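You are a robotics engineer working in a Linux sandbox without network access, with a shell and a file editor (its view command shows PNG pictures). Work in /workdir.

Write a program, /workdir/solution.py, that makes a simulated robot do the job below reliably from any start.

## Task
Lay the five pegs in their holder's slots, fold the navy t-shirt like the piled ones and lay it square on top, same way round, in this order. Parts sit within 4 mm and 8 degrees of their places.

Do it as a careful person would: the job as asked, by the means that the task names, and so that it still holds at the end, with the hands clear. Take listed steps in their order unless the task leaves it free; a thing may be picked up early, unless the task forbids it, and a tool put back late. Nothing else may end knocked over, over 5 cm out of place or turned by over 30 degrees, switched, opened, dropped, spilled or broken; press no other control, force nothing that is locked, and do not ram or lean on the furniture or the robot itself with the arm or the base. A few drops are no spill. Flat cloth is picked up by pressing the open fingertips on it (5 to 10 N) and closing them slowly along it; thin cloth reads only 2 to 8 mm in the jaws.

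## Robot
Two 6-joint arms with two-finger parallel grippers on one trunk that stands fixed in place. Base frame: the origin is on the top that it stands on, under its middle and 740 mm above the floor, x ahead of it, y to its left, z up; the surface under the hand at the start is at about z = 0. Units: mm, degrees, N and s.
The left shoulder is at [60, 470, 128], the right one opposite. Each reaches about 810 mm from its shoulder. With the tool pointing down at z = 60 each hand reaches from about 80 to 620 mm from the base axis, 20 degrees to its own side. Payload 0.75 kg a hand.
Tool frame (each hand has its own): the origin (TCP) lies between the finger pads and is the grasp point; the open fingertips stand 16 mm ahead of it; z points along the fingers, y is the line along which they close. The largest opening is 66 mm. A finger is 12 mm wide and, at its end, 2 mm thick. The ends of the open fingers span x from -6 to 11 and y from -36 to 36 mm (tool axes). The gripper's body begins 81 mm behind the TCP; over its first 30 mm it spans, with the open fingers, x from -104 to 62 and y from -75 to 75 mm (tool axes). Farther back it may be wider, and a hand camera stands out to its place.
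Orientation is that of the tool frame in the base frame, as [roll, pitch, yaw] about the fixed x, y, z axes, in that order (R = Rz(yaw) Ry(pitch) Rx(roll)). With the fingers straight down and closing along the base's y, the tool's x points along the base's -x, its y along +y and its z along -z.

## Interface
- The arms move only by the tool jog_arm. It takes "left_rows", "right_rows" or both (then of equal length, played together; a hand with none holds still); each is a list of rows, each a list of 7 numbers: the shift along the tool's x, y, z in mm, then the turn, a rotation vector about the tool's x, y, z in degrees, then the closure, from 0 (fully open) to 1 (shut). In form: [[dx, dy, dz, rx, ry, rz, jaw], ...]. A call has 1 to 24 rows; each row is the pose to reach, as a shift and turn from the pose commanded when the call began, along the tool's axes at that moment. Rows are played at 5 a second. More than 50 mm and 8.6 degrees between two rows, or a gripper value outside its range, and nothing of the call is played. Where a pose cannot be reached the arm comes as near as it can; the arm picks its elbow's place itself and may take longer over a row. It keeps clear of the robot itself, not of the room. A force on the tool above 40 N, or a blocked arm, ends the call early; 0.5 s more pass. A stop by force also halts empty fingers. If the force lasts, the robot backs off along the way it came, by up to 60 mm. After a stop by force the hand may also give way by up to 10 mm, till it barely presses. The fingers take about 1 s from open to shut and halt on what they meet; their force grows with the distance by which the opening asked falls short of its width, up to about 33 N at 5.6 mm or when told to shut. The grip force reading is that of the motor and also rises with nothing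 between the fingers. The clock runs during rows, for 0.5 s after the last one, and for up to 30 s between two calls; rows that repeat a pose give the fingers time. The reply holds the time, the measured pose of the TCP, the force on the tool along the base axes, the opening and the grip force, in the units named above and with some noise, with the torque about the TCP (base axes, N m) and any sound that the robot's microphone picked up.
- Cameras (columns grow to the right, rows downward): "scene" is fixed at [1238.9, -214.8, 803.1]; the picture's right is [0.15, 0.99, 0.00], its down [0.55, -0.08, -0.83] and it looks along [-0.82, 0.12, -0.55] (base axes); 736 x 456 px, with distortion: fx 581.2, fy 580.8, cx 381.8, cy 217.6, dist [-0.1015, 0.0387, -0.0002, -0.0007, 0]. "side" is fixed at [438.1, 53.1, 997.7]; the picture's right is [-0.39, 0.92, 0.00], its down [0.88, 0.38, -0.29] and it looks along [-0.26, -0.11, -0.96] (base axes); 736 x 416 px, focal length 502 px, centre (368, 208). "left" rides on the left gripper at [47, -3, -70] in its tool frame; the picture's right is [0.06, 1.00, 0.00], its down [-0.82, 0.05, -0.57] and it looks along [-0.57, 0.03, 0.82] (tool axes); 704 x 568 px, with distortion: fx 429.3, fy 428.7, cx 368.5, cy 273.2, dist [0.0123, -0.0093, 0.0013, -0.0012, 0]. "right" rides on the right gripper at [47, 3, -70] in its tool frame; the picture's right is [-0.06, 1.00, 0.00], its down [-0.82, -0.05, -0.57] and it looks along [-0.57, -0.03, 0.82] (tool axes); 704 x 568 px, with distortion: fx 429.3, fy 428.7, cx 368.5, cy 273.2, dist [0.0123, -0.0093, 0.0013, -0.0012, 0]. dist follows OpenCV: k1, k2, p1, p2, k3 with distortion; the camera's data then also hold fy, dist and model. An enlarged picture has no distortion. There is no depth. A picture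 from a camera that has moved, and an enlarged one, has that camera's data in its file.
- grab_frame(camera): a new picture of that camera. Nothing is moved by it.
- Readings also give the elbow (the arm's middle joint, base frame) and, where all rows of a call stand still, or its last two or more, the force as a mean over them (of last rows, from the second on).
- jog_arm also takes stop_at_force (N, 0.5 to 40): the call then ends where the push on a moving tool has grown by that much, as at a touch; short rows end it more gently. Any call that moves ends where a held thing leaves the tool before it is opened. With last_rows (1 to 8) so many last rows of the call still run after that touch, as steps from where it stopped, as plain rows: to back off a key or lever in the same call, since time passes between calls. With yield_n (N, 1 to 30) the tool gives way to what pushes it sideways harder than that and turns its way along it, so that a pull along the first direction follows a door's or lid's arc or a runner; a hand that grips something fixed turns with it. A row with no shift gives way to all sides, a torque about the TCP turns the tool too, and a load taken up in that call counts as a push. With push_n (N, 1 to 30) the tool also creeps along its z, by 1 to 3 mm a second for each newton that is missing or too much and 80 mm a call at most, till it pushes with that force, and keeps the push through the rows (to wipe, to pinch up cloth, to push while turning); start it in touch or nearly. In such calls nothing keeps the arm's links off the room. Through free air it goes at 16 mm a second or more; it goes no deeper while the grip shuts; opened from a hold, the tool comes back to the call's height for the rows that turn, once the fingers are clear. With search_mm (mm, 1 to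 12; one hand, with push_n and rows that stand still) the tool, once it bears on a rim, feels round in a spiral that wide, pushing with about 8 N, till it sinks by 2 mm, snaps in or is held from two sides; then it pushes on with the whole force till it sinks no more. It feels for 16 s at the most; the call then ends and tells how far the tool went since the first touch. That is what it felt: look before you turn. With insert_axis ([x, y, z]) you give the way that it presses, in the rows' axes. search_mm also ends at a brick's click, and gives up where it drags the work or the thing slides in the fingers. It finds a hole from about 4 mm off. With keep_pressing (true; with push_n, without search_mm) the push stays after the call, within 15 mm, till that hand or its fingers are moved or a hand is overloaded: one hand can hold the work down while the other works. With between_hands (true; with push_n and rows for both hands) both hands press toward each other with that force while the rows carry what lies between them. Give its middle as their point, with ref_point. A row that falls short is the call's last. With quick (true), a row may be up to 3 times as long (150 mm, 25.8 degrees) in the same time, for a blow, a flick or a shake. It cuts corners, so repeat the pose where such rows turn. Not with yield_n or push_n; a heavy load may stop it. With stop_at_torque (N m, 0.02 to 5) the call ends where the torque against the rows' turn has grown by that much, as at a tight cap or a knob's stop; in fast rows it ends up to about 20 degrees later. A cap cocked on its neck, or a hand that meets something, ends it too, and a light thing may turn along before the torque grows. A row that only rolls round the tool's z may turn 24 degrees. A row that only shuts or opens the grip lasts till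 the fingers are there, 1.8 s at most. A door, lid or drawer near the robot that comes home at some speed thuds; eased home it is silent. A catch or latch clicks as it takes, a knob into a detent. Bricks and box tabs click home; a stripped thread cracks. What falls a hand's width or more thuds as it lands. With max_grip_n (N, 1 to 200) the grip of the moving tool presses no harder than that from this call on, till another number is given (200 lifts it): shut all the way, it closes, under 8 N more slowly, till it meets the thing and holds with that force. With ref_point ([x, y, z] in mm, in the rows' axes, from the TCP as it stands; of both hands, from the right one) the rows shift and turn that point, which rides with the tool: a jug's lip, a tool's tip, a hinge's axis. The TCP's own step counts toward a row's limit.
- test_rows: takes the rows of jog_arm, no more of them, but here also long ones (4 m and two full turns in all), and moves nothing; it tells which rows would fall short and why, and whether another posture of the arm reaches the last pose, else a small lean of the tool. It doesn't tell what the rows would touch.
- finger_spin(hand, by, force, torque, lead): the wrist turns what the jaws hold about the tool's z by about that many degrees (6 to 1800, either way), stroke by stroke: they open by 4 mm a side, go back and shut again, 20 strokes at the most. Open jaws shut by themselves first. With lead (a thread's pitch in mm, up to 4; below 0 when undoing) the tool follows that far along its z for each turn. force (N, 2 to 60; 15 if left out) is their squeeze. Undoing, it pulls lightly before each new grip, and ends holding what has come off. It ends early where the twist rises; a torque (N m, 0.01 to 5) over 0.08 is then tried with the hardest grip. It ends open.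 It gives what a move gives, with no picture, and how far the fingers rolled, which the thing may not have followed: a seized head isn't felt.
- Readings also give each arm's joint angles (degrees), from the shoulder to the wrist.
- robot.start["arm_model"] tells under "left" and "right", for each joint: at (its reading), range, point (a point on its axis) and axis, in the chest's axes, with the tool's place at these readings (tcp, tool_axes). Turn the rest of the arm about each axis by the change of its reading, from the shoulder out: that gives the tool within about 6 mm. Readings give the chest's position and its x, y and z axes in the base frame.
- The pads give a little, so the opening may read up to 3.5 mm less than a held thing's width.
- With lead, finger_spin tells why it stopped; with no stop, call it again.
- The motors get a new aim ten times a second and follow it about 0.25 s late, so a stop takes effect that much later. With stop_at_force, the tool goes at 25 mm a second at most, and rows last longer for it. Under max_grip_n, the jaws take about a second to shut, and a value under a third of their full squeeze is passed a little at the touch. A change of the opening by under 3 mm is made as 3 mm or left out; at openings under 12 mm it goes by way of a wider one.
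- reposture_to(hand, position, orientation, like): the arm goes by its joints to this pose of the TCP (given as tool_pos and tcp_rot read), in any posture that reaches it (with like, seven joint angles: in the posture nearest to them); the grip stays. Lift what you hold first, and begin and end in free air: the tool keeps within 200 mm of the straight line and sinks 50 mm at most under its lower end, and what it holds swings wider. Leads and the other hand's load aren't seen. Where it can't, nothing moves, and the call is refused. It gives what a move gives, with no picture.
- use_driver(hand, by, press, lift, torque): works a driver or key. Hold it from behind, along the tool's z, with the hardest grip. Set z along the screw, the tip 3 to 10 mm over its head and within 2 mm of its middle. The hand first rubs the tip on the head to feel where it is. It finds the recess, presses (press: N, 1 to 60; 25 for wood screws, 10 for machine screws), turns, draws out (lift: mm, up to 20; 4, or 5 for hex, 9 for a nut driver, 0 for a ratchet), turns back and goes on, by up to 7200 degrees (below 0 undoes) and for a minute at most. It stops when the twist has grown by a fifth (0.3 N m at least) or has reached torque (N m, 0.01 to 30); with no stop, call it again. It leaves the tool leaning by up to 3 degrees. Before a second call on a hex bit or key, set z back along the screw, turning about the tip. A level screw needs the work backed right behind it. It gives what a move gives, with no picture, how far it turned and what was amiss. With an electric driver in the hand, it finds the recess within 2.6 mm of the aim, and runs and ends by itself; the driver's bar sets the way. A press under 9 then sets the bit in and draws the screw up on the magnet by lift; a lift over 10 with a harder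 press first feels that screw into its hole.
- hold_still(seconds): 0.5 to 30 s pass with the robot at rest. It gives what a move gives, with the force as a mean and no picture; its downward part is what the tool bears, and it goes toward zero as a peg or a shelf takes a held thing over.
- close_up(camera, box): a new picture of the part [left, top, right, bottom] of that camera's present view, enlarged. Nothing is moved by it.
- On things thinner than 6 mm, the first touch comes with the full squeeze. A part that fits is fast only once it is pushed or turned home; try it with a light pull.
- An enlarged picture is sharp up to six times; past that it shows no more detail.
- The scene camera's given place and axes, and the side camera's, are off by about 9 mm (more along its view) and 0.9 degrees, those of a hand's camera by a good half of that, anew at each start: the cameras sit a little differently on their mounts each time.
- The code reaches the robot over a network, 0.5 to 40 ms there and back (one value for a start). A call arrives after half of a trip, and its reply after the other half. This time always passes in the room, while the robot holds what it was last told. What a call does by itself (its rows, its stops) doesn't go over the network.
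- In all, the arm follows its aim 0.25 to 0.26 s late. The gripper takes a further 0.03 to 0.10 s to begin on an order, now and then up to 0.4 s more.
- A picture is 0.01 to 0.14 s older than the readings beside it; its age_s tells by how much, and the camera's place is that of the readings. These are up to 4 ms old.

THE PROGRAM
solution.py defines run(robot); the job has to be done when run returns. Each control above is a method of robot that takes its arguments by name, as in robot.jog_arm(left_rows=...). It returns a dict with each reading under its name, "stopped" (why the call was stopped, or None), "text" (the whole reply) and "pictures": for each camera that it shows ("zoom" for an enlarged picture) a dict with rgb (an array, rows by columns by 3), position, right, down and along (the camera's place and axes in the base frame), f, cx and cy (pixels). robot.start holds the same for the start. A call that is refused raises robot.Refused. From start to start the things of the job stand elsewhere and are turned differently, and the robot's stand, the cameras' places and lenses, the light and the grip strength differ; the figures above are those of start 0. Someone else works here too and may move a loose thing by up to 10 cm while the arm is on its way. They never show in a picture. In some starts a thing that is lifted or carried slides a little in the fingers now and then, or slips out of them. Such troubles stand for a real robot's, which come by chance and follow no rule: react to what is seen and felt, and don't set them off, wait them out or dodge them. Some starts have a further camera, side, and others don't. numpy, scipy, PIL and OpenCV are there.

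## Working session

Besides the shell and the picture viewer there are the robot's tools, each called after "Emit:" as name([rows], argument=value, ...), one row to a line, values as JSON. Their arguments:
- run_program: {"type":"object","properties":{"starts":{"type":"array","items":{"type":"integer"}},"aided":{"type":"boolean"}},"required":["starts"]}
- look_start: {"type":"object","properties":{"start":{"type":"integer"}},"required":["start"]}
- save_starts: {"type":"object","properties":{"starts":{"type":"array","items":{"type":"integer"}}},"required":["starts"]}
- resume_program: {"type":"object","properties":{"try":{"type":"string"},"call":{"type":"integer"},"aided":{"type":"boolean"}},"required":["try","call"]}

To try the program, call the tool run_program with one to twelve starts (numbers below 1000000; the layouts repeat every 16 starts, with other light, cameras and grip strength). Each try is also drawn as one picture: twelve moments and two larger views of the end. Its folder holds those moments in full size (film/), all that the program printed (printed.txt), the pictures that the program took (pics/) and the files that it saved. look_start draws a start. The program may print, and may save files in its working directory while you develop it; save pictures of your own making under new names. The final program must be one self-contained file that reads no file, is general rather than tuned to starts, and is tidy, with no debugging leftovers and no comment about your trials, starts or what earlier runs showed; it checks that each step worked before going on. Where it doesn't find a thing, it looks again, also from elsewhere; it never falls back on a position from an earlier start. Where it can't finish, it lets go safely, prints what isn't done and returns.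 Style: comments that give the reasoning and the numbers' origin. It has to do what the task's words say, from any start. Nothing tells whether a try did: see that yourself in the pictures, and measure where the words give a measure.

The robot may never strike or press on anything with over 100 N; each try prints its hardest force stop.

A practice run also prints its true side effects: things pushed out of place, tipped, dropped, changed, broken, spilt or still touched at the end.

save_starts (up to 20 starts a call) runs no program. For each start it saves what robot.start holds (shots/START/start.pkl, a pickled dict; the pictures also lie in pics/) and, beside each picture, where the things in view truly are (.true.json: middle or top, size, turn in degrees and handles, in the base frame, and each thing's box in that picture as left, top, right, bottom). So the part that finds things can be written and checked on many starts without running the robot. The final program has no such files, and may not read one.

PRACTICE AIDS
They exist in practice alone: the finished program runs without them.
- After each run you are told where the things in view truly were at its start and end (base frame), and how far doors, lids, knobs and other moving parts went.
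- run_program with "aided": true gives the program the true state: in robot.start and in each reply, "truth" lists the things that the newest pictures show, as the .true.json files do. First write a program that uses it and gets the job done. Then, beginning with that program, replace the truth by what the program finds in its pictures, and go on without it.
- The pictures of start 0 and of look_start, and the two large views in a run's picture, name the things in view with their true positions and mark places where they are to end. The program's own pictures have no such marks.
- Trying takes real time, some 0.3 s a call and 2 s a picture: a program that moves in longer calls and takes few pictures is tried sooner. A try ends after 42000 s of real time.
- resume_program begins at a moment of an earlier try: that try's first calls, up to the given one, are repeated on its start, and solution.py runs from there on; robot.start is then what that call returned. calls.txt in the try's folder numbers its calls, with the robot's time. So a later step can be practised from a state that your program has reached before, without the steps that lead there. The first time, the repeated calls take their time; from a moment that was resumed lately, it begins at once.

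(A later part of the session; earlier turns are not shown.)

```bash
cd /workdir && cat src/10_geometry.py src/20_arm.py src/60_cloth_sight.py
```

```text
"""Lay five pegs in their holder, fold the navy t-shirt and lay it on the pile.

Lengths are in mm and angles in degrees, in the base frame unless said otherwise.
A pose is a 4 x 4 matrix. The table top is z = 0.
"""
import itertools
from functools import cached_property

import cv2
import numpy as np
from scipy.ndimage import map_coordinates
from scipy.optimize import least_squares
from scipy.spatial.transform import Rotation


class Setback(Exception):
    """A step did not work out. The caller looks again and starts the step anew."""


# ------------------------------------------------------------------ geometry

def frame(position=(0, 0, 0), turn=(0, 0, 0)):
    """The pose with this origin and this rotation vector."""
    pose = np.eye(4)
    pose[:3, :3] = cv2.Rodrigues(np.radians(np.asarray(turn, float)))[0]
    pose[:3, 3] = position
    return pose


def flat(place, yaw, z=0.0):
    """The pose of a thing that lies level."""
    return frame((place[0], place[1], z), (0, 0, yaw))


def nudged(pose, change):
    """The pose shifted and turned along its own axes (three numbers each)."""
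    return pose @ frame(change[:3], change[3:6])


def inverse(pose):
    return np.linalg.inv(pose)


def carry(pose, points):
    """Points given in a pose's own axes, as seen from outside it."""
    return np.asarray(points, float) @ pose[:3, :3].T + pose[:3, 3]


def turn_of(pose):
    return np.degrees(cv2.Rodrigues(np.ascontiguousarray(pose[:3, :3]))[0].ravel())


def norm(vector):
    return float(np.linalg.norm(vector))


def heading(vector):
    return float(np.degrees(np.arctan2(vector[1], vector[0])))


def toward(angle):
    """The level unit vector with this heading."""
    return np.array([np.cos(np.radians(angle)), np.sin(np.radians(angle))])


def yaw_of(pose):
    return heading(pose[:2, 0])


def wrap(angle, period=360):
    return (angle + period / 2) % period - period / 2


def at_height(places, z):
    """Places on the table (the last axis holds x and y) raised to a height."""
    places = np.asarray(places, float)[..., :2]
    return np.concatenate([places, np.full(places.shape[:-1] + (1,), float(z))], -1)


def within(pose, places):
    """Places on the table in the own axes of a level pose."""
    return carry(inverse(pose), at_height(places, 0))[..., :2]


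def placed(pose, places):
    """Places given in the own axes of a level pose, on the table."""
    return carry(pose, at_height(places, 0))[..., :2]


# ---------------------------------------------------------------------- arms

# From robot.start["arm_model"]: with all joints at zero an arm stands straight up.
SHOULDERS = {"left": np.array([60.0, 470, 128]), "right": np.array([60.0, -470, 128])}
UPPER_ARM, FOREARM, HAND = 305.9, 300.0, 199.7
JOINT_AXES = np.eye(3)[[2, 1, 1, 2, 1, 2]]
LINKS = (0, 0, UPPER_ARM, FOREARM, 0, 0)
# The joints' ranges less some 5 degrees; the elbow stays 18 degrees short of straight.
JOINT_LOW = np.array([-170, -85, 18, -170, -100, -170])
JOINT_HIGH = np.array([170, 77, 160, 170, 121, 170])
# Rough masses (kg) and their centres on the upper arm, the forearm and the hand.
MASSES = ((1, 0.8, (0, 0, 153)), (2, 0.8, (0, 0, 150)), (5, 0.9, (-15, 0, 70)))
# The soft joints rest this far below their command per N m of that weight,
# and friction keeps them this far behind it (degrees, from command less reading).
DROOP = np.array([0, 0.12, 0.16, 0.5, 0.5, 0])
FRICTION = np.array([0.3, 0.55, 0.6, 0.22, 0.24, 0.33])

TIP = np.array([3.3, 0, 16])  # between the fingertips, in the tool frame
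FULL_OPENING = 66.0
FINGERS_DOWN = frame(turn=(0, 180, 0))


def joint_frames(joints):
    """Each joint's pose about the shoulder."""
    steps = (frame((0, 0, link), axis * angle)
             for link, axis, angle in zip(LINKS, JOINT_AXES, joints))
    return list(itertools.accumulate(steps, np.matmul))


def weight_torques(joints):
    """What the arm's own weight puts on each joint, in N m."""
    frames = np.array(joint_frames(joints))
    axes = np.einsum("jab,jb->ja", frames[:, :3, :3], JOINT_AXES)
    torques = np.zeros(6)
    for link, mass, centre in MASSES:
        lever = carry(frames[link], centre) - frames[:, :3, 3]
        moment = 9.8e-3 * mass * (lever[:, 0] * axes[:, 1] - lever[:, 1] * axes[:, 0])
        torques[:link + 1] += moment[:link + 1]
    return torques


def tool_pose(tip, yaw, lean):
    """Fingers down with the camera behind them as seen along yaw, then leaned.

    lean is a level vector: the way the fingers point, as long as the angle.
    """
    return (frame(tip, (lean[1], -lean[0], 0)) @ frame(turn=(0, 0, yaw))
            @ FINGERS_DOWN @ frame(-TIP))


class Arm:
    """One arm: its kinematics, the errors of its readings and where it was sent."""

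    # The errors of the readings, with their likely sizes: the joints' zeros, the
    # joints' give per N m, the place of the shoulder, and the camera's mount.
    ERROR_SIZES = np.array([1.5, 1.5, 1.5, 3, 3, 3] + [0.001, 0.15, 0.2, 1, 1.5, 0.001]
                           + [3, 3, 1.5] + [5, 5, 5, 0.4, 0.4, 0.4])

    def __init__(self, name, start):
        self.name = name
        self.side = 1 if name == "left" else -1
        self.shoulder = SHOULDERS[name]
        self.errors = np.zeros(len(self.ERROR_SIZES))
        self.joints = np.zeros(6)
        # What is added to the joints' commands: always, and in the way that each is going.
        self.trim, self.friction, self.going = np.zeros(6), FRICTION.copy(), np.zeros(6)
        self.take(start)
        self.mount = inverse(self.read) @ picture_pose(start["pictures"][name])
        self.command = self.read
        self.aim = dict(tip=self.tip, yaw=0.0, lean=np.zeros(2), opening=FULL_OPENING)

    def take(self, reply):
        """Keep this arm's readings from a reply."""
        self.read = frame(reply[self.name + "_tool_pos"])
        self.read[:3, :3] = Rotation.from_euler(
            "xyz", reply[self.name + "_tcp_rot"], degrees=True).as_matrix()
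        self.joints = self.joints_for(self.read)
        self.width = reply[self.name + "_grip_width"]
        self.force = np.array(reply[self.name + "_ft_force"], float)

    def forward(self, joints):
        return frame(self.shoulder) @ joint_frames(joints)[-1] @ frame((0, 0, HAND))

    def joints_for(self, pose):
        """Inverse kinematics, elbow up. Beyond its reach the elbow comes out straight."""
        wrist = pose[:3, 3] - HAND * pose[:3, 2] - self.shoulder
        cosine = (wrist @ wrist - UPPER_ARM ** 2 - FOREARM ** 2) / (2 * UPPER_ARM * FOREARM)
        elbow = np.degrees(np.arccos(np.clip(cosine, -1, 1)))
        waist = heading(wrist)
        pitch = (heading((wrist[2], norm(wrist[:2])))
                 - heading(FOREARM * toward(elbow) + (UPPER_ARM, 0)))
        rest = inverse(frame(turn=(0, 0, waist)) @ frame(turn=(0, pitch + elbow, 0))) @ pose
        twist, bend = heading(rest[:2, 2]), np.degrees(np.arccos(np.clip(rest[2, 2], -1, 1)))
        roll = heading((-rest[2, 0], rest[2, 1]))
        if abs(twist) > 120:  # the same pose with the wrist bent upward
            twist, bend, roll = wrap(twist + 180), -bend, wrap(roll + 180)
        return np.array([waist, pitch, elbow, twist, bend, roll])

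    def true_pose(self, joints, torques, errors):
        """Where the tool really is at these readings."""
        return frame(errors[12:15]) @ self.forward(joints + errors[:6] + errors[6:12] * torques)

    def readings_for(self, pose):
        """The readings at which the tool really has this pose."""
        joints = self.joints_for(frame(-self.errors[12:15]) @ pose)
        return joints - self.errors[:6] - self.errors[6:12] * weight_torques(joints)

    @property
    def pose(self):
        return self.true_pose(self.joints, weight_torques(self.joints), self.errors)

    @property
    def tip(self):
        return carry(self.pose, TIP)

    def bearing(self, place):
        return heading(np.asarray(place)[:2] - self.shoulder[:2])

    def reaches(self, pose):
        joints = self.joints_for(pose)
        read = joints - self.errors[:6]
        return joints[2] > JOINT_LOW[2] and all((JOINT_LOW - 3 < read) & (read < JOINT_HIGH))

    def lean_needed(self, tip, yaw, lean=(0, 0)):
        """The lean, with as much added away from the shoulder as the reach asks for."""
        outward = toward(self.bearing(tip))
        for extra in range(125):
            leaned = np.asarray(lean, float) + extra * outward
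            joints = self.joints_for(tool_pose(tip, yaw, leaned))
            if (joints[2] > JOINT_LOW[2] and joints[1] < JOINT_HIGH[1]
                    and joints[4] - self.errors[4] < JOINT_HIGH[4]):
                return leaned
        raise Setback(f"the {self.name} hand cannot reach {np.round(tip)}")

    def pose_for(self, aim):
        return tool_pose(aim["tip"], aim["yaw"],
                         self.lean_needed(aim["tip"], aim["yaw"], aim["lean"]))

    def commands_for(self, aims):
        """Poses to command so that the tool follows the aims despite droop and friction."""
        before, poses = self.joints, []
        for aim in aims:
            joints = self.readings_for(self.pose_for(aim))
            self.going = np.tanh(wrap(joints - before) / 0.15)
            poses.append(self.forward(joints + self.friction * self.going + self.trim
                                      - DROOP * weight_torques(joints)))
            before = joints
        return poses

    def miss(self):
        """How far the readings put the fingertips from their aim."""
        return self.tip - self.aim["tip"]


def step(tip=None, yaw=None, lean=None, opening=None, rows=None):
    """One leg of a hand's path. What is left out stays; rows makes the leg last longer."""
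    given = dict(tip=tip, yaw=yaw, lean=lean, opening=opening, rows=rows)
    return {key: np.asarray(value, float) for key, value in given.items() if value is not None}


def step_to(tool):
    """The step that gives the tool this pose."""
    tilt = np.degrees(np.arccos(np.clip(-tool[2, 2], -1, 1)))
    lean = tilt * toward(heading(tool[:2, 2]))
    upright = frame(turn=(-lean[1], lean[0], 0)) @ tool
    return step(carry(tool, TIP), yaw_of(upright) + 180, lean)


class Hands:
    """Moves one arm or both along paths of the fingertips."""

    # jog_arm allows 24 rows, and 50 mm and 8.6 degrees from one row to the next.
    ROWS, SHIFT, TURN = 24, 49.0, 8.4

    def __init__(self, robot):
        self.robot = robot
        self.left, self.right = Arm("left", robot.start), Arm("right", robot.start)
        self.both = (self.left, self.right)

    def take(self, reply):
        for arm in self.both:
            arm.take(reply)
        self.clock = reply["clock"]  #dev

    def other(self, arm):
        return self.right if arm is self.left else self.left

    def anchor(self, arm):
        """Rows count from a command that no reading tells; reposture_to makes it known."""
        pose = arm.commands_for([arm.aim])[0]
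        angles = Rotation.from_matrix(pose[:3, :3]).as_euler("xyz", degrees=True)
        now = self.robot.hold_still(seconds=0.5)[arm.name + "_joint angles"]
        try:
            self.take(self.robot.reposture_to(hand=arm.name, position=pose[:3, 3].tolist(),
                                              orientation=angles.tolist(), like=list(now)))
            arm.command = pose
        except self.robot.Refused:
            log("anchor refused")  #dev
            pass

    def move(self, paths, stride=40.0, **options):
        """Play each arm's list of steps, leg by leg in time with the other's.

        stride is the fingertips' way per row, at five rows a second.
        Returns False if the robot ended the move early.
        """
        aims = self._sample(paths, stride)
        poses = {arm: arm.commands_for(aims[arm]) for arm in paths}
        rows = list(self._within_limits(aims, poses))
        for first in range(0, len(rows), self.ROWS):
            if not self._play(rows[first:first + self.ROWS], options):
                return False
        return True

    def go(self, arm, *steps, **options):
        return self.move({arm: steps}, **options)

    def press(self, paths, force):
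        """Play the steps while the tools, which lean alike, push down with this force."""
        down = np.mean([-arm.command[2, :3] for arm in paths], axis=0)
        self.move(paths, push_n=force, insert_axis=down.tolist())
        for arm in paths:  # the robot has moved its command by itself, to near the reading
            arm.command = arm.forward(arm.joints)
            arm.aim = dict(arm.aim, tip=arm.tip)

    def settle(self, arm, tolerance, tries=4, axes=None):
        """Work off what friction and droop have left. Only for a tool in free air.

        With axes the tolerance holds along them, and three times as much otherwise.
        """
        for _ in range(tries):
            miss = arm.miss()
            if max(norm(miss) / 3, norm(miss if axes is None else axes @ miss)) < tolerance:
                break
            left_over = wrap(arm.readings_for(arm.pose_for(arm.aim)) - arm.joints)
            arm.trim = np.clip(arm.trim + 0.3 * left_over, -1.2, 1.2)
            arm.friction = np.clip(arm.friction + 0.3 * left_over * arm.going, 0, 2 * FRICTION)
            self.go(arm, step())

    def _sample(self, paths, stride):
        aims = {arm: [arm.aim] for arm in paths}
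        for legs in itertools.zip_longest(*paths.values(), fillvalue={}):
            ends, count = {}, 1
            for arm, leg in zip(paths, legs):
                start = aims[arm][-1]
                end = ends[arm] = {key: leg.get(key, start[key]) for key in start}
                # The wrist rolls half a turn to either side of the arm's own bearing.
                bearing = arm.bearing(end["tip"])
                end["yaw"] = bearing + wrap(end["yaw"] - bearing)
                swing = np.hypot(end["yaw"] - start["yaw"], norm(end["lean"] - start["lean"]))
                count = max(count, norm(end["tip"] - start["tip"]) / stride, swing / 7.2,
                            leg.get("rows", 1))
            count = int(np.ceil(count))
            for arm, end in ends.items():
                start = aims[arm][-1]
                aims[arm] += [{key: start[key] + (end[key] - start[key]) * row / count
                               for key in start} for row in range(1, count + 1)]
        return {arm: path[1:] for arm, path in aims.items()}

    def _within_limits(self, aims, poses):
        """Yield rows as {arm: (pose, aim)}, split where one would be too long."""
        last = {arm: arm.command for arm in aims}
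        for row in range(len(next(iter(aims.values())))):
            changes = {}
            for arm in aims:
                change = inverse(last[arm]) @ poses[arm][row]
                changes[arm] = np.r_[change[:3, 3], turn_of(change)]
            parts = 1 + int(max(max(norm(change[:3]) / self.SHIFT, norm(change[3:]) / self.TURN)
                                for change in changes.values()))
            for part in range(1, parts + 1):
                yield {arm: (nudged(last[arm], changes[arm] * part / parts), aims[arm][row])
                       for arm in aims}
            last = {arm: poses[arm][row] for arm in aims}

    def _play(self, rows, options):
        arguments = {}
        for arm in rows[0]:
            changes = [(inverse(arm.command) @ row[arm][0], row[arm][1]) for row in rows]
            arguments[arm.name + "_rows"] = [
                [*change[:3, 3].tolist(), *turn_of(change).tolist(),
                 float(np.clip(1 - aim["opening"] / FULL_OPENING, 0, 1))]
                for change, aim in changes]
        reply = self.robot.jog_arm(**arguments, **options)
        self.take(reply)
        for arm in rows[0]:
            arm.command, arm.aim = rows[-1][arm]
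            log_move(arm, reply, len(rows))  #dev
            # After a stop or a shortfall the robot counts on from where the tool is.
            if reply["stopped"] or f"{arm.name} hand out of reach" in reply["text"]:
                arm.command = arm.forward(arm.joints)
            if reply["stopped"]:
                nearest = min((row[arm][1] for row in rows),
                              key=lambda aim: norm(aim["tip"] - arm.tip))
                arm.aim = dict(nearest, tip=arm.tip)
        return not reply["stopped"]


# ------------------------------------------------------------- finding cloth

def mirrored(half):
    """The polygon that is symmetric about its x axis and has this half."""
    return np.array(half + [(x, -y) for x, y in reversed(half)], float)


# Both as measured in the hand camera. The flat shirt's origin is midway between the corners
# of its neck, with the hem toward -x; the pile's is its middle, with the collar toward -x.
SHIRT_OUTLINE = mirrored([(-12, 20), (0, 56), (-53, 143), (-115, 260), (-201, 212), (-200, 175),
                          (-473, 170)])
PILE_OUTLINE = mirrored([(112, 94), (0, 102), (-88, 103), (-113, 92)])


def off_outline(places, corners):
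    """How far each place lies from the nearest side of a polygon."""
    sides = np.roll(corners, -1, axis=0) - corners
    offsets = places[:, None] - corners
    along = np.clip((offsets * sides).sum(-1) / (sides ** 2).sum(-1), 0, 1)
    return np.linalg.norm(offsets - along[..., None] * sides, axis=-1).min(1)


def fit_outline(edge, corners, guesses):
    """The level pose that lays a polygon on the edge points, and how far off each of them is."""
    def misses(place):
        return off_outline(within(flat(place, place[2]), edge), corners)
    fits = [least_squares(misses, [*guess[:2, 3], yaw_of(guess)], loss="soft_l1", f_scale=3,
                          x_scale=(1, 1, 0.4), max_nfev=40) for guess in guesses]
    best = min(fits, key=lambda fit: fit.cost)
    return flat(best.x, best.x[2]), best.fun


def utmost(places, way):
    """The middle of those places that lie farthest along a heading."""
    along = places @ toward(way)
    return places[along > along.max() - 4].mean(0)


def solid(mask, radius=2):
    """The mask without specks and thin streaks."""
    return cv2.morphologyEx(mask.astype(np.uint8), cv2.MORPH_OPEN, disc(radius)) > 0


def largest_part(mask):
    count, labels, stats, _ = cv2.connectedComponentsWithStats(solid(mask).astype(np.uint8))
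    return labels == (1 + stats[1:, cv2.CC_STAT_AREA].argmax() if count > 1 else -1)


class Chart:
    """The level z of a plane (the table's unless given), each cell from its best view.

    The best view is the one that looks at the cell most squarely and from nearest.
    """

    CELL = 2.0
    PLACES = np.stack(np.meshgrid(np.arange(30, 680, CELL), np.arange(-640, 820, CELL),
                                  indexing="ij"), -1)

    def __init__(self, views, z=4.0, plane=np.eye(4)):
        points = carry(plane, at_height(self.PLACES, z))
        best, layers = np.zeros(points.shape[:2]), np.zeros(points.shape[:2] + (4,))
        for view in views:
            rays = points - view.pose[:3, 3]
            merit = ((rays @ plane[:3, 2]) ** 2 / np.linalg.norm(rays, axis=-1) ** 3
                     * (view.sample(view.clear, points) > 0.99))
            shown = np.dstack([view.navy, view.grey, view.wood, np.log(view.smooth[..., 2])])
            layers[merit > best] = view.sample(shown, points)[merit > best]
            best = np.maximum(best, merit)
        self.known = best > 0
        self.navy, self.grey, self.wood = np.moveaxis(layers[..., :3] > 0.5, -1, 0)
        self.shade = layers[..., 3]
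        # Deep folds are too dark for any colour, and would cut the shirt in parts.
        self.shirt = largest_part(self.navy | ~self.known & ~solid(~self.navy, 5))
        log_chart(self, views, points)  #dev

    @classmethod
    def values(cls, layer, places):
        """A layer's values at some places."""
        cells = (np.asarray(places, float) - cls.PLACES[0, 0]) / cls.CELL
        return map_coordinates(np.asarray(layer, float), np.moveaxis(cells, -1, 0), order=1,
                               mode="nearest")

    @classmethod
    def depth(cls, mask):
        """How far each cell lies inside a mask; below zero outside it."""
        inside, outside = (cv2.distanceTransform(part.astype(np.uint8), cv2.DIST_L2, 5)
                           for part in (mask, ~mask))
        return cls.CELL * np.clip(inside - outside, -1e3, 1e3)

    def edge(self, mask, ground):
        """Places along the mask's outer edge where ground is seen beside it."""
        contours, _ = cv2.findContours(mask.astype(np.uint8), cv2.RETR_EXTERNAL,
                                       cv2.CHAIN_APPROX_NONE)
        columns, rows = np.concatenate([np.zeros((0, 1, 2), int), *contours])[::2, 0].T
        seen = grown(ground & ~grown(mask, 1), 4)[rows, columns]
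        return self.PLACES[rows[seen], columns[seen]]

    def table(self):
        """The mask of the table top, from its front and right edges; the others are far off."""
        wood = solid(self.wood, 5)
        if wood.sum() < 1000:
            raise Setback("the table is not to be seen")
        x, y = np.moveaxis(self.PLACES, -1, 0)
        # Wooden furniture beside the table, and what stands on it, spoil some of the lines.
        front = np.median((x * wood).max(0)[wood.any(0)])
        right = np.percentile((y * wood).min(1)[wood.any(1)], 65)
        # Beyond the right arm's foot, what looks like this table may be the next one.
        return (x < front) & (y > max(right, SHOULDERS["right"][1] - 55))

    def cloth(self):
        """The places that the shirt covers."""
        if self.shirt.sum() < 100:
            raise Setback("the shirt is not to be seen")
        return self.PLACES[self.shirt]

    def grip_near(self, corner, yaw, opening):
        """The place and yaw nearest to a corner that have both fingertips on the cloth."""
        depth = self.depth(self.shirt | ~self.known)
        places = self.cloth()
        best = (np.inf, corner, yaw)
        for turn in range(-20, 21, 10):
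            fingertips = placed(flat((0, 0), yaw + turn),
                                list(itertools.product((-5, 5), (-opening / 2, opening / 2))))
            firm = self.values(depth, places[:, None] + fingertips).min(1) > 5
            costs = np.where(firm, np.linalg.norm(places - corner, axis=1) + abs(turn) / 10, np.inf)
            if costs.min() < best[0]:
                best = (costs.min(), places[costs.argmin()], yaw + turn)
        return best[1:]
```

```bash
cd /workdir && cat src/70_slide.py src/90_run.py src/dev.py; cat tools/lg.sh tools/z.sh tools/crop.py tools/hangs.py tools/mont.py; cat exp/r.py
```

```text
# ------------------------------------------------------------------- sliding

def number(place):
    """A place or a way on the table as x + iy; a product then turns it."""
    return place[..., 0] + 1j * place[..., 1]


def pair(value):
    return np.stack([np.real(value), np.imag(value)], -1)


class Slider:
    """A firm thing that one hand slides elsewhere for a while, and then back to its place.

    The open fingertips push low on one of its sides. It then moves square to that side,
    and follows them along an arc. Its pose is planned as the complex numbers middle and along.
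    """

    NAME = HALF = PUSH_HEIGHT = LEANS = OPENING = None
    GAP = 32.0  # the fingers come down this far from the side
    # A stroke is one of these ways in the thing's own axes, bends (per mm) and lengths.
    WAYS, BENDS, LENGTHS = np.ix_([1, 1j, -1, -1j], np.radians(np.linspace(-0.3, 0.3, 11)),
                                  np.arange(0, 420, 14.0))
    # The feet of the pole and of the arms, as middle and radius.
    FEET = (((0, 0), 45), (SHOULDERS["left"][:2], 110), (SHOULDERS["right"][:2], 110))

    def __init__(self, cell, arm, table):
        self.cell, self.hands, self.arm, self.table = cell, cell.hands, arm, table
        self.pose = self.home = None
        feet = np.min([np.linalg.norm(Chart.PLACES - middle, axis=-1) - radius
                       for middle, radius in self.FEET], axis=0)
        self.room = np.minimum(feet, Chart.depth(table)) - 10  # what each cell has to spare

    def locate(self):
        raise NotImplementedError

    def corners(self, middle, along):
        """Far left, near left, near right and far right, on the last axis."""
        own = number(self.HALF * [(1, 1), (-1, 1), (-1, -1), (1, -1)])
        return np.expand_dims(middle, -1) + np.multiply.outer(along, own)

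    @staticmethod
    def numbers(pose):
        return number(pose[:, 3]), number(pose[:, 0])

    def slide(self, shortfall, cloth=None):
        """Push until shortfall(corners), a distance from what is wanted, is under 12 mm.

        cloth is a mask to keep off; it is given on the way out, and not on the way back.
        Returns the shortfall that is left.
        """
        for strokes_left in range(6, -1, -1):
            self.locate()
            left = shortfall(self.corners(*self.numbers(self.pose)))
            log("  slide", self.NAME, self.pose[:2, 3], round(yaw_of(self.pose), 1), round(left), truth_of(self))  #dev
            stroke = strokes_left and left > 12 and self.best_stroke(shortfall, cloth)
            if not stroke:
                return left
            if self.home is None:
                self.home = self.pose
            self.push(*stroke)

    def slide_home(self):
        """True if it is well within the 50 mm and 30 degrees that the task allows."""
        if self.home is None:
            return True
        home = self.corners(*self.numbers(self.home))
        self.slide(lambda corners: np.abs(corners - home).mean(-1) - 4)
        off = inverse(self.home) @ self.pose
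        return norm(off[:2, 3]) < 38 and abs(yaw_of(off)) < 22

    def strokes(self, middle, along):
        """Where all strokes take it from some poses, with the fingertips' place and way."""
        turns = self.BENDS * self.LENGTHS
        start = np.multiply.outer(along, self.WAYS)
        middle = (np.expand_dims(middle, (-1, -2, -3))
                  + start * self.LENGTHS * np.sinc(turns / 2 / np.pi) * np.exp(0.5j * turns))
        way = start * np.exp(1j * turns)
        # The table's friction resists a turn at the mean radius, 0.55 of that of the corners.
        offset = self.BENDS * (0.55 * norm(self.HALF)) ** 2
        tip = middle - way * (np.abs(pair(self.WAYS)) @ self.HALF + 1j * offset)
        return middle, way / self.WAYS, tip, way

    def hand_fits(self, tip, way):
        """The hand reaches there, and its camera keeps off the arm's foot and the pole."""
        shoulder, camera = number(self.arm.shoulder), tip - 65 * way
        return ((abs(camera - shoulder) < 570) & (np.minimum(abs(tip), abs(camera)) > 75)
                & (np.minimum(abs(tip - shoulder), abs(camera - shoulder)) > 195))

    def best_stroke(self, shortfall, cloth):
        """The first of the two strokes that do most good, as (way, bend, length) indices."""
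        off_cloth = np.full(self.room.shape, 1e3) if cloth is None else -Chart.depth(cloth) - 35

        def spare(middle, along):
            corners = self.corners(middle, along)
            outline = np.linspace(corners, np.roll(corners, 1, -1), 4, endpoint=False)
            return Chart.values(np.minimum(self.room, off_cloth), pair(outline)).min((0, -1))

        def costs(middle, along, tip, way):
            start = tip - self.GAP * way
            free = (spare(middle, along) >= least) & self.hand_fits(tip, way)
            free &= (self.hand_fits(start, way) & (Chart.values(off_cloth, pair(start)) > 0))[..., :1]
            free = np.logical_and.accumulate(free, -1)
            if cloth is not None:  # on the way out, only what can be undone from the other side
                free &= self.hand_fits(2 * middle - start, -way)
            effort = 8 + self.LENGTHS * (0.05 + 8 * np.abs(self.BENDS))
            return np.where(self.LENGTHS == 0, 0, np.where(free, effort, np.inf))

        # Where the thing stands or has stood in a margin, it may go on doing so.
        least = min(0, *(spare(*self.numbers(pose)) - 2
                         for pose in (self.pose, self.home if cloth is None else self.pose)))
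        first = self.strokes(*self.numbers(self.pose))
        total = costs(*first)
        moved = np.isfinite(total) & (self.LENGTHS > 0)
        second = self.strokes(first[0][moved], first[1][moved])
        rest = costs(*second) + np.maximum(shortfall(self.corners(*second[:2])), 0)
        total[moved] += rest.min((1, 2, 3), initial=np.inf)
        total[..., 0] = shortfall(self.corners(*self.numbers(self.pose)))
        best = np.unravel_index(total.argmin(), total.shape)
        return best if best[2] else None

    def pushing(self, tip, way, roll):
        """The step for the fingertips at a place, leaning the way they push if they can."""
        tip, yaw = at_height(pair(tip), self.PUSH_HEIGHT), heading(pair(way)) + roll
        lean = next((lean for lean in self.LEANS
                     if self.arm.reaches(tool_pose(tip, yaw, lean * pair(way)))), 0)
        return step(tip, yaw, lean * pair(way), self.OPENING)

    def push(self, side, bend, length):
        middle, along, tips, ways = (values[side, bend, :length + 1]
                                     for values in self.strokes(*self.numbers(self.pose)))
        log("  stroke", side, pair(middle[-1]), round(heading(pair(along[-1]))))  #dev
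        # The wrist cannot roll a full half turn, so toward its shoulder the hand pushes backward.
        arm = self.arm
        roll = 180 * (np.abs(np.angle(ways / (tips - number(arm.shoulder)), deg=True)).max() > 150)
        start = self.pushing(tips[0] - self.GAP * ways[0], ways[0], roll)
        self.hands.go(arm, self.cell.rise_step(arm, 150), dict(start, tip=start["tip"] + (0, 0, 140)),
                      step(start["tip"] + (0, 0, 45)), stride=46)
        self.hands.go(arm, start, stop_at_force=20)
        back = 0
        if norm(arm.tip - start["tip"]) < 15:  # or else it has come down on something
            self.hands.go(arm, *(self.pushing(tip, way, roll) for tip, way in zip(tips, ways)))
            self.pose, back = flat(pair(middle[-1]), heading(pair(along[-1]))), 25 * ways[-1]
        clear = at_height(arm.aim["tip"][:2] - pair(back), arm.aim["tip"][2] + 10)
        self.hands.go(arm, step(clear), step(at_height(clear, 150)))


class Holder(Slider):
    NAME, HALF, PUSH_HEIGHT, LEANS, OPENING = "holder", HOLDER_SIZE / 2, 7.5, (12, 25), 54.0

    def __init__(self, cell, table, pose):
        super().__init__(cell, cell.right, table)
        self.pose = pose

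    def locate(self):
        for distance in (200, 300, 380):
            pose_step = vantage(self.arm, self.pose[:2, 3], distance)
            view = self.cell.view_from(self.arm, pose_step or self.cell.rest_step(self.arm))
            found = find_holder(view, self.pose)
            if found:
                turn = wrap(yaw_of(found[0]) - yaw_of(self.pose), 180)
                self.pose = flat(found[0][:2, 3], yaw_of(self.pose) + turn)
                return
        raise Setback("the holder is not to be seen")


class Pile(Slider):
    """Pushed by its lowest shirt; the fingers lean so that they keep off those above."""

    NAME, HALF, PUSH_HEIGHT, LEANS, OPENING = "pile", np.array([122, 107.0]), 10, (30, 22, 12), 66.0
    TOP = 41.0
    SIDE_LOOKS = ((350, 500), (350, 700), (350, 280))

    def __init__(self, cell, table):
        super().__init__(cell, cell.left, table)
        self.covered = False  # by the navy shirt
        self.view = None

    def locate(self):
        """Look from where it was, or from elsewhere, until it is in the middle of a view."""
        for place in ([] if self.pose is None else [self.pose[:2, 3]]) + list(self.SIDE_LOOKS):
            for _ in range(3):
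                pose_step = vantage(self.arm, place, 330) or self.cell.rest_step(self.arm)
                self.view = self.cell.view_from(self.arm, pose_step)
                # Its rounded edges show 9 mm below its top.
                chart = Chart([self.view], self.TOP - 9 + 20 * self.covered)
                top = largest_part((chart.grey | chart.navy & self.covered) & self.table)
                if top.sum() * Chart.CELL ** 2 < 6000:  # an eighth of it
                    break
                middle = Chart.PLACES[top].mean(0)
                edge = chart.edge(top, chart.wood | chart.navy & (not self.covered))
                if len(edge) > 80 and norm(middle - place) < 70:
                    pose, misses = fit_outline(edge, PILE_OUTLINE,
                                               [flat(middle, yaw) for yaw in (-30, 0, 30)])
                    log("  pile", pose[:2, 3], round(yaw_of(pose), 1), np.percentile(misses, [50, 80, 95]))  #dev
                    if np.median(misses) < 12:
                        self.pose = pose
                        return
                place = middle
        raise Setback("the pile is not to be seen")



# ------------------------------------------------------------------- the job

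def run(robot):
    cell = Cell(robot)
    dev_start(cell)  #dev
    undone = ["laying the pegs in their slots", "folding the shirt and laying it on the pile"]
    try:
        cell.calibrate()
        pegs = PegJob(cell)
        if pegs.run():
            undone.pop(0)
            dev_save(cell, holder=pegs.holder)  #dev
            shirt = ShirtJob(cell, pegs.holder)
            if shirt.run():
                undone.pop(0)
            undone += [f"sliding the {name} back" for name in shirt.tidy()]
    except (Setback, robot.Refused) as trouble:
        print("Stopped:", trouble)
        cell.let_go()
    cell.rest(*cell.hands.both)
    print("Not done: " + "; ".join(undone) if undone else "All done.")
# ---- development only
import time, pickle, builtins
np.set_printoptions(precision=1, suppress=True, linewidth=220)
LOG=open('log.txt','w',buffering=1); T0=time.time(); DEV={}
def log(*a): LOG.write(' '.join(map(str,a))+'\n')
def print(*a): builtins.print(*a); log('PRINT',*a)
def log_move(arm,reply,n):
    extra=[l for l in reply['text'].split('\n') if not l.startswith(('clock','left_','right_','chest','left joints','right joints')) and 'stops so far' not in l]
    log(f"    t={reply['clock']} w={time.time()-T0:.0f} #{DEV.get('calls')} n={n} {arm.name[0]} tip={arm.tip} miss={arm.miss()} F={arm.force} w={arm.width}",*(['!!',reply['stopped'],extra] if reply['stopped'] or extra else []))
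class Spy:
    def __init__(s,robot): s._r=robot
    def __getattr__(s,k):
        v=getattr(s._r,k)
        if k in('start','Refused'): return v
        def call(**kw):
            r=v(**kw); DEV['calls']=DEV.get('calls',0)+1
            if r.get('truth'):
                for t in r['truth']:
                    if t['name']!='line peg': DEV[t['name']]=t
                DEV['truth']=r['truth']
            if k in('grab_frame','close_up'): log('    pic',DEV['calls'],kw['camera'])
            return r
        return call
def dev_start(cell):
    DEV["cell"]=cell
    cell.robot=cell.hands.robot=cell.eyes.robot=Spy(cell.robot); DEV['truth0']=DEV['truth']=cell.robot.start.get('truth') or []
    for t in DEV['truth']: DEV[t['name']]=t
def truth_near(pose):
    T=[t for t in DEV['truth'] if t['name']=='line peg']
    if T:
        t=min(T,key=lambda t:norm(pose[:2,3]-t['centre'][:2])); return 'err',pose[:2,3]-t['centre'][:2],round(wrap(yaw_of(pose)-t['yaw']),1)
def log_calibration(cell):
    for c in cell.eyes.cameras.values(): log('CAL',c.name,c.errors,c.wood.round(2).tolist(),c in cell.eyes.fingertips)
    for k,(kind,p) in enumerate(cell.eyes.landmarks):
        T=[t for t in DEV['truth0'] if t['name']==('line peg' if kind=='peg' else 'peg holder')]
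        t=min(T,key=lambda t:norm(p[:2]-t['centre'][:2])) if T else None
        log('CAL',kind,p,[sum(s[1]==k and s[0].camera is c for s in cell.eyes.sightings) for c in cell.eyes.cameras.values()],'err',t and p[:2]-t['centre'][:2])
def dev_save(cell,name='state',**more):
    pickle.dump(dict(arms={a.name:dict(errors=a.errors,trim=a.trim,friction=a.friction,command=a.command,aim=a.aim,mount=a.mount) for a in cell.hands.both},
        cams={n:dict(errors=c.errors,wood_samples=c.wood_samples,fingers=c.fingers) for n,c in cell.eyes.cameras.items()},more=more,calls=DEV.get('calls')),open(name+'.pkl','wb'))
    log('friction',(10*cell.right.friction),10*cell.right.trim); log('SAVED',name,'after call',DEV.get('calls'))

def truth_slots():
    H=DEV.get('peg holder')
    if not H: return ''
    h=flat(H['centre'],H['yaw'])
    return 'TRUE '+' '.join('%d,%d,z%d,t%d'%(*carry(inverse(h),t['centre']),t['tilt']) for t in DEV['truth'] if t['name']=='line peg' and np.all(np.abs(carry(inverse(h),t['centre'])[:2])<(55,95)))
def dev_load(cell,path):
    st=pickle.load(open(path,'rb'))
    for a in cell.hands.both:
        d=st['arms'][a.name]; a.errors[:]=d['errors']; a.trim=d['trim']; a.friction=d.get('friction',a.friction); a.command=d['command']; a.aim=d['aim']; a.mount=d['mount']
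    for n,c in cell.eyes.cameras.items():
        d=st['cams'][n]; c.errors[:]=d['errors']; c.wood_samples=d['wood_samples']; c.fingers=d['fingers']
    DEV['calls']=st['calls']
    return st['more']
def chart_picture(chart,views,z,box=None):
    pts=at_height(Chart.PLACES,z) if np.ndim(z)==0 else z; best=np.zeros(pts.shape[:2]); im=np.zeros(pts.shape,'f4')
    for v in views:
        r=pts-v.pose[:3,3]; m=r[...,2]**2/np.linalg.norm(r,axis=-1)**3*(v.sample(v.clear,pts)>.99); im[m>best]=v.sample(v.rgb[...,::-1],pts)[m>best]; best=np.maximum(best,m)
    im=(255*(im.clip(0,255)/255)**.6).astype('u1'); o=im.copy(); o[35::50]=255; o[:,20::50]=255; im=cv2.addWeighted(im,.8,o,.2,0)
    for p in chart.edge(chart.shirt,chart.known): im[int((p[0]-30)/2),int((p[1]+640)/2)]=(0,255,0)
    return im
def log_chart(chart,views,z):
    DEV['charts']=DEV.get('charts',0)+1
    cv2.imwrite(f"chart_{DEV.get('calls',0):03d}_{DEV['charts']:02d}.jpg",chart_picture(chart,views,z),[1,92])
def truth_of(slider):
    T=sorted([t for t in DEV['truth'] if t['name']==('piled t-shirt' if slider.NAME=='pile' else 'peg holder')],key=lambda t:-t['centre'][2])
    return 'TRUE '+' '.join('(%d,%d,%d)'%(*t['centre'][:2],t['yaw']-90*(slider.NAME=='pile')) for t in T) if T else ''
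def truth_shirt():
    t=DEV.get('navy t-shirt')
    return f"TRUE {np.array(t['own_corners']).astype(int).tolist()} {[int(v) for v in t['neck']]} {t['lies_open']} top {t['top_z']}" if t and 'own_corners' in t else ''
def dev_snap(*names):
    for n in names:
        try: DEV['cell'].robot.grab_frame(camera=n)
        except DEV['cell'].robot.Refused: pass
class Fake:
    def __init__(s,robot):
        s._r=robot; st=dict(robot.start)
        if len(st.get('pictures') or {})<3: st['pictures']=pickle.load(open('/workdir/shots/0/start.pkl','rb'))['pictures']
        s.start=st
    def __getattr__(s,k): return getattr(s._r,k)
def job_save(job,name):
    sl=lambda s:s and {k:v for k,v in s.__dict__.items() if k in('pose','home','room','covered')}
    dev_save(job.cell,name,job={k:v for k,v in job.__dict__.items() if k not in('cell','hands','cloth','left','right','pile','holder','chart')},pile=sl(job.pile),slider=sl(job.holder),chart={k:v for k,v in job.chart.__dict__.items()})
def job_load(robot,state):
    cell=Cell(Fake(robot)); dev_start(cell); m=dev_load(cell,f'/workdir/runs/{state}.pkl')
    if 'job' not in m: return ShirtJob(cell,m.get('holder'))
    job=ShirtJob.__new__(ShirtJob); job.__dict__.update(m['job'],cell=cell,hands=cell.hands,cloth=ClothHands(cell),left=cell.left,right=cell.right)
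    job.chart=Chart.__new__(Chart); job.chart.__dict__.update(m['chart']); T=(Chart.PLACES[...,0]<job.front)&(Chart.PLACES[...,1]>-525)
    job.pile=Pile(cell,T); job.pile.__dict__.update(m['pile']); job.holder=Holder(cell,T,None); job.holder.__dict__.update(m['slider'])
    return job
def dev_stage(job,name):
    DEV['bad']=DEV.get('bad',0)+(name=='bad'); log('==== DONE',name,'t',job.hands.clock,'w',round(time.time()-T0))
    job_save(job,name+(str(DEV['bad']) if DEV['bad'] else ''))
    return DEV['bad']>=DEV.get('max_bad',1)
def dev_adopt(job,calls,paths,opening=0):
    DEV['calls']=calls
    for arm,path in paths.items():
        arm.aim=dict(arm.aim,**path[-1],opening=np.array(float(opening))); arm.command=arm.commands_for([arm.aim])[0]
def dev_zoom(place,r=160,cam='scene'):
    cell=DEV['cell']; v=cell.eyes.look(cam); p=v.project(np.array(place,float)); k=r*v.pixels_per_mm(np.array(place,float)); h,w=v.rgb.shape[:2]
    box=[int(np.clip(p[0]-k,0,w-20)),int(np.clip(p[1]-.75*k,0,h-20)),int(np.clip(p[0]+k,20,w)),int(np.clip(p[1]+.75*k,20,h))]
    try: cell.robot.close_up(camera=cam,box=box)
    except cell.robot.Refused as e: log('zoom refused',e)
#!/bin/bash
# lg.sh RUN [from-pattern]: the log without moves (but with stops)
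sed -n "/${2:-SAVED state}/,\$p" /workdir/runs/$1/log.txt | grep -v "^friction\|^    pic\|^SAVED" | awk '!/^    t=/ || /!!/' | sed 's/array//g; s/dict_values//g; s/  */ /g' | cut -c1-${CUT:-220}
#!/bin/bash
# z.sh [cols] [width]: newest run's log and zoom pictures
cd /workdir; R=$(ls -d runs/*/ | sort | tail -1); date; tools/lg.sh $(basename $R) .; python3 tools/mont.py v/m.png ${1:-2} ${2:-750} $(ls $R/pics/*zoom*.png)
#!/usr/bin/env python3
"""crop.py cols width x0 x1 y0 y1 charts... : crops of chart jpgs (mm)"""
import sys,cv2,os
sys.path.insert(0,'/workdir/tools')
from mont import mont
cols,w,x0,x1,y0,y1=map(int,sys.argv[1:7]); fs=sys.argv[7:]
ims=[cv2.resize(cv2.imread(f)[(x0-30)//2:(x1-30)//2,(y0+640)//2:(y1+640)//2],None,fx=3,fy=3,interpolation=cv2.INTER_CUBIC) for f in fs]
cv2.imwrite('/workdir/v/m.png',mont(ims,cols,w,[f.split('/')[-2][:3]+f.split('/')[-2][9:]+' '+os.path.basename(f)[6:-4] for f in fs]))
#!/usr/bin/env python3
"""hangs.py run first-call [cam] [cols] [width]: pictures of one camera from a call on"""
import sys,cv2
sys.path.insert(0,'/workdir/tools')
from mont import mont
from pic import pics
a=sys.argv+[None]*4; P=pics(a[1]); lo,_,hi=a[2].partition('-'); cs=[c for c in P if int(lo)<=c<=int(hi or 9999) and (a[3] or 'scene') in P[c]]
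cv2.imwrite('/workdir/v/m.png',mont([cv2.imread(P[c]) for c in cs],int(a[4] or 4),int(a[5] or 460),[str(c) for c in cs])); print(cs)
#!/usr/bin/env python3
"""mont.py out cols width files..."""
import sys, cv2, numpy as np, os
def mont(ims, cols, w, labels=None):
    out=[]
    for k,im in enumerate(ims):
        im=cv2.resize(im,(w,int(round(im.shape[0]*w/im.shape[1]))),interpolation=cv2.INTER_AREA)
        if labels: cv2.putText(im,labels[k],(4,16),0,0.5,(0,0,0),3); cv2.putText(im,labels[k],(4,16),0,0.5,(0,255,255),1)
        out.append(im)
    rows=[]
    for i in range(0,len(out),cols):
        r=out[i:i+cols]; h=max(x.shape[0] for x in r)
        R=np.zeros((h,w*cols,3),np.uint8)
        for j,x in enumerate(r): R[:x.shape[0],j*w:(j+1)*w]=x
        rows.append(R)
    return np.vstack(rows)
if __name__=='__main__':
    fs=sys.argv[4:]
    cv2.imwrite(sys.argv[1],mont([cv2.imread(f) for f in fs],int(sys.argv[2]),int(sys.argv[3]),[os.path.basename(f)[:-4] for f in fs]))
def run(robot):
    try:
        job=job_load(robot,'049_start11/sides')
        job.fold_in_half(); job_save(job,'half'); dev_zoom((480,0,20))
        job.fetch_pile(); job_save(job,'fetch')
        job.stack(); job_save(job,'stack'); dev_zoom((*job.pile.pose[:2,3],50))
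    except Setback as e: print(e); job_save(job,'bad')
```

```bash
cd /workdir && tools/lg.sh 055_start4; ls runs/055_start4 | tr '\n' ' '
```

```text
table 568.0 -524.0
 slide holder [ 442. -393.1] 133.3 -2 TRUE (441,-390,134)
 pile [255.9 295.9] 7.2 [1.5 3.1 4.9]
==== DONE room t 252.4 w 298
 corner right [319.9 -61.7] [320. -61.8] TRUE [[361, 106, 6], [336, 60, 2], [296, 116, 1], [309, -63, 7]] [266, 44, 2] 0.2 top 81.0
 pinch [('right', 3.7, ([328.2, -33.2, 5.3]), ([2.2, 4.8]), 24)]
 pile [255.6 295.4] 7.2 [1.5 2.8 4.8]
 slide pile [255.6 295.4] 7.2 123 TRUE (252,294,11) (238,293,8)
 stroke 0 [297.2 300.7] 7
 pile [308.4 301.4] 6.8 [1.7 3.2 4.4]
 slide pile [308.4 301.4] 6.8 116 TRUE (304,301,10) (292,300,7)
 stroke 1 [310.1 427. ] -8
 pile [309.5 425.7] -11.4 [1. 2.1 3.8]
 slide pile [309.5 425.7] -11.4 0 TRUE (305,427,-10) (295,438,-12)
 corner left [330. 30.] [310.7 3.8] TRUE [[354, -134, 8], [357, 14, 11], [272, 4, 5], [310, -303, 324]] [325, -199, 94] 0.27 top 338.0
 pinch [('left', 3.4, ([327.3, -20.5, 5.8]), ([ 3.3, -6.5]), 24)]
 span 468.87545668118634 ([29.737409877270903, 29.387133441542755])
HANG 0 [235.5 53. ] TRUE [[269, 113, 364], [240, 227, 371], [241, 250, 391], [242, -253, 416]] [235, 10, 334] 0.23 top 437.0
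 corner left [460. 120.] [442. 200.] TRUE [[466, -137, 2], [441, 208, 2], [162, 243, 12], [159, -269, 45]] [258, -14, 3] 0.7 top 61.0
 corner left [442. 200.] [442.3 197.5] TRUE [[466, -137, 2], [441, 208, 2], [162, 243, 12], [159, -269, 45]] [258, -14, 3] 0.7 top 61.0
 pinch [('left', 3.4, ([425.2, 180.1, 4.7]), ([ 3.2, -1.9]), 24)]
 span 473.8081419316444 ([29.737409877270903, 24.45444819108472])
HANG 165 [ 97.5 103.2] TRUE [[272, 49, 168], [253, 264, 423], [220, 126, 72], [242, -256, 415]] [246, -136, 177] 0.2 top 433.0
 corner left [460. 120.] [456.9 129.9] TRUE [[385, 43, 9], [161, 274, 10], [456, 127, 1], [160, -270, 44]] [378, -144, 4] 0.6 top 60.0
 pinch [('left', 4.0, ([437.3, 125.7, 4.9]), ([ 3.3, -0.3]), 24)]
 span 478.2874408534947 ([29.737409877270903, 19.975149269234397])
HANG 346 [ 55.6 -174.9] TRUE [[264, -184, 75], [237, 159, 66], [250, 247, 407], [243, -259, 415]] [260, -11, 295] 0.15 top 432.0
 corner right [ 210. -165.] [ 201.5 -178.9] TRUE [[198, -184, 2], [183, 156, 14], [477, 251, 34], [484, -262, 2]] [472, -1, 2] 0.69 top 60.0
 pinch [('right', 4.7, ([ 224.5, -162.7, 5.8]), ([0.5, 3.3]), 24)]
 span 479.8392228331096 ([28.18562789765601, 19.975149269234397])
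HANG 188 [ 75.6 -131.7] TRUE [[247, -262, 413], [227, -41, 169], [252, 249, 406], [255, -137, 73]] [248, 130, 172] 0.17 top 432.0
HANG 207 [ 67.3 -137.7] TRUE [[246, -262, 413], [221, -42, 169], [252, 249, 406], [264, -137, 73]] [253, 130, 172] 0.17 top 432.0
HANG 215 [ 63.3 -141. ] TRUE [[246, -261, 413], [221, -42, 169], [251, 249, 406], [268, -137, 74]] [255, 130, 172] 0.17 top 431.0
 corner right [ 460. -120.] [ 482.9 -145.9] TRUE [[158, -278, 3], [325, -43, 2], [167, 265, 37], [485, -135, 4]] [391, 134, 2] 0.65 top 63.0
 pinch [('right', 4.3, ([ 460.6, -134.8, 5.8]), ([2.6, 3.2]), 24)]
 span 483.1798330933805 ([24.84501763738508, 19.975149269234397])
HANG 337 [ 49.9 104.3] TRUE [[240, -174, 55], [248, 169, 64], [250, 248, 408], [259, -247, 407]] [309, 0, 298] 0.21 top 433.0
LAID TRUE [[77, -176, 2], [80, 160, 9], [352, 261, 1], [388, -245, 7]] [447, 1, 2] 0.74 top 33.0
 pinch [('left', 3.7, ([438.5, 91.2, 5.3]), ([3.5, 0.2]), 30), ('right', 1.9, ([431.2, -87.9, 6.3]), ([2.2, 3.1]), 30)]
 hem 81.0 ([([444., 85.]), ([438., -85.])]) ([([438.5, 91.2]), ([431.2, -87.9])])
CHECK [569.2 0.8] 0.8 [ 3.1 7.1 8.4 18.3] TRUE [[89, -182, 2], [87, 159, 9], [445, 255, 1], [468, -258, 4]] [556, 2, 2] 0.96 top 18.0
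==== DONE spread t 437.5 w 2435
 cuff [-119. -259.5]
 pinch [('right', 2.8, ([ 453.7, -244.5, 5.6]), ([5.8, 3.5]), 24)]
 cuff [-128.3 259.1]
 pinch [('left', 3.1, ([437.7, 241.1, 4. ]), ([ 6.4, -4.4]), 24)]
 hem corners ([([-471.7, 117.3]), ([-458.8, -132.9])]) -471.30781210673564 TRUE [[145, -151, 5], [92, 96, 21], [454, -21, 26], [461, 31, 18]] [557, 4, 2] 0.59 top 33.0
 pinch [('left', 6.2, ([112.8, 100.4, 6.2]), ([ 0.8, -2.5]), 24)]
 pinch [('right', 0.0, ([ 130.3, -128. , 6.2]), ([2. , 2.1]), 24)]
 pinch [('right', 0.3, ([ 130.3, -126.7, 8. ]), ([2. , 3.4]), 24)]
 pinch [('right', 6.2, ([ 128.9, -127.8, 7. ]), ([0.7, 2.3]), 24)]
CHECK [560.8 3.4] 2.0 [ 2.5 5.3 9.4 16.1] TRUE [[133, -126, 13], [89, 60, 20], [445, -22, 26], [455, 30, 18]] [552, 2, 2] 0.57 top 33.0
==== DONE sides t 519.0 w 3268
 pinch [('left', 4.0, ([93.5, 78.4, 6.3]), ([ 2.6, -7.2]), 28), ('right', 2.5, ([ 98.7, -122.3, 4.3]), ([1.2, 6.3]), 28)]
 held ([([-464.4, 91.3]), ([-466.3, -109.4])])
CHECK [548.5 -0.9] -0.0 [ 4.4 6.9 13.1 23.1] TRUE [[513, -115, 17], [531, 91, 20], [438, -23, 23], [445, 34, 17]] [543, 8, 2] 0.31 top 50.0
==== DONE half t 536.8 w 3397
 pile [309.8 426. ] -11.1 [0.9 2.1 4.1]
 slide pile [309.8 426. ] -11.1 114 TRUE (305,427,-10) (295,438,-12)
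 stroke 3 [291.9 259.1] -1
 pile [310.8 266.2] 3.5 [1.9 4.5 5.9]
 slide pile [310.8 266.2] 3.5 6 TRUE (307,264,7) (294,269,5)
CHECK [548.8 -0.5] 0.0 [ 4.6 6.6 13.4 23.4] TRUE [[513, -115, 17], [531, 91, 20], [438, -23, 23], [445, 34, 17]] [543, 8, 2] 0.31 top 50.0
==== DONE fetch t 563.1 w 3424
 pinch [('left', 6.2, ([325.2, 91.4, 8. ]), ([ 3.2, -2.6]), 20), ('right', 6.8, ([326.7, -92.6, 11.5]), ([2.7, 3.4]), 20)]
 held ([([-223.6, 92. ]), ([-222.1, -92. ])]) 237.82629241456982 200.03950233199802
==== DONE stack t 583.1 w 3690
 pile [308.8 265.5] -6.6 [15.8 25.3 29.3]
 pile [308.9 264.8] -5.8 [15.2 23.8 29.2]
 pile [308.5 264.8] -6.1 [15.7 23.9 27.9]
 pile [312.1 276.5] -1.0 [12.9 22. 27.4]
 pile [314.6 274.4] -2.5 [14. 21.8 28.4]
 pile [308.8 266.8] -6.2 [15.4 23.7 30.2]
 pile [308.2 265.9] -6.4 [15.3 24.2 29.4]
PRINT Shirt: the pile is not to be seen
==== DONE bad t 625.1 w 3735
 pile [308.7 266. ] -6.4 [15.5 24.3 29.6]
 pile [309.1 264.9] -6.1 [15.3 23.7 28.2]
 pile [308.3 265.6] -6.4 [15.1 24.6 28.6]
 pile [312.3 276.2] -1.0 [12.8 22.2 27.9]
 pile [314.6 274.2] -2.5 [13.5 21.8 28.4]
 pile [308.3 267.2] -6.1 [14.8 23.4 29.8]
 pile [309.1 266. ] -5.9 [15.6 23.6 29. ]
PRINT Stopped: the pile is not to be seen
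PRINT Not done: folding the shirt and laying it on the pile
bad1.pkl calls.txt chart_159_01.jpg chart_164_02.jpg chart_166_03.jpg chart_168_04.jpg chart_172_05.jpg chart_180_06.jpg chart_182_07.jpg chart_184_08.jpg chart_190_09.jpg chart_196_10.jpg chart_199_11.jpg chart_207_12.jpg chart_212_13.jpg chart_215_14.jpg chart_223_15.jpg chart_228_16.jpg chart_236_17.jpg chart_241_18.jpg chart_249_19.jpg chart_251_20.jpg chart_253_21.jpg chart_258_22.jpg chart_266_23.jpg chart_272_24.jpg chart_282_25.jpg chart_300_26.jpg chart_328_27.jpg chart_338_28.jpg chart_341_29.jpg chart_347_30.jpg chart_351_31.jpg chart_365_32.jpg chart_367_33.jpg chart_369_34.jpg chart_371_35.jpg chart_373_36.jpg chart_375_37.jpg chart_377_38.jpg chart_379_39.jpg chart_381_40.jpg chart_383_41.jpg chart_385_42.jpg chart_387_43.jpg chart_395_44.jpg chart_398_45.jpg chart_400_46.jpg chart_402_47.jpg chart_404_48.jpg chart_406_49.jpg chart_408_50.jpg chart_410_51.jpg chart_412_52.jpg chart_414_53.jpg chart_416_54.jpg fetch.pkl film film.png half.pkl log.txt pics printed.txt room.pkl sides.pkl solution.py spread.pkl stack.pkl state.pkl 
```

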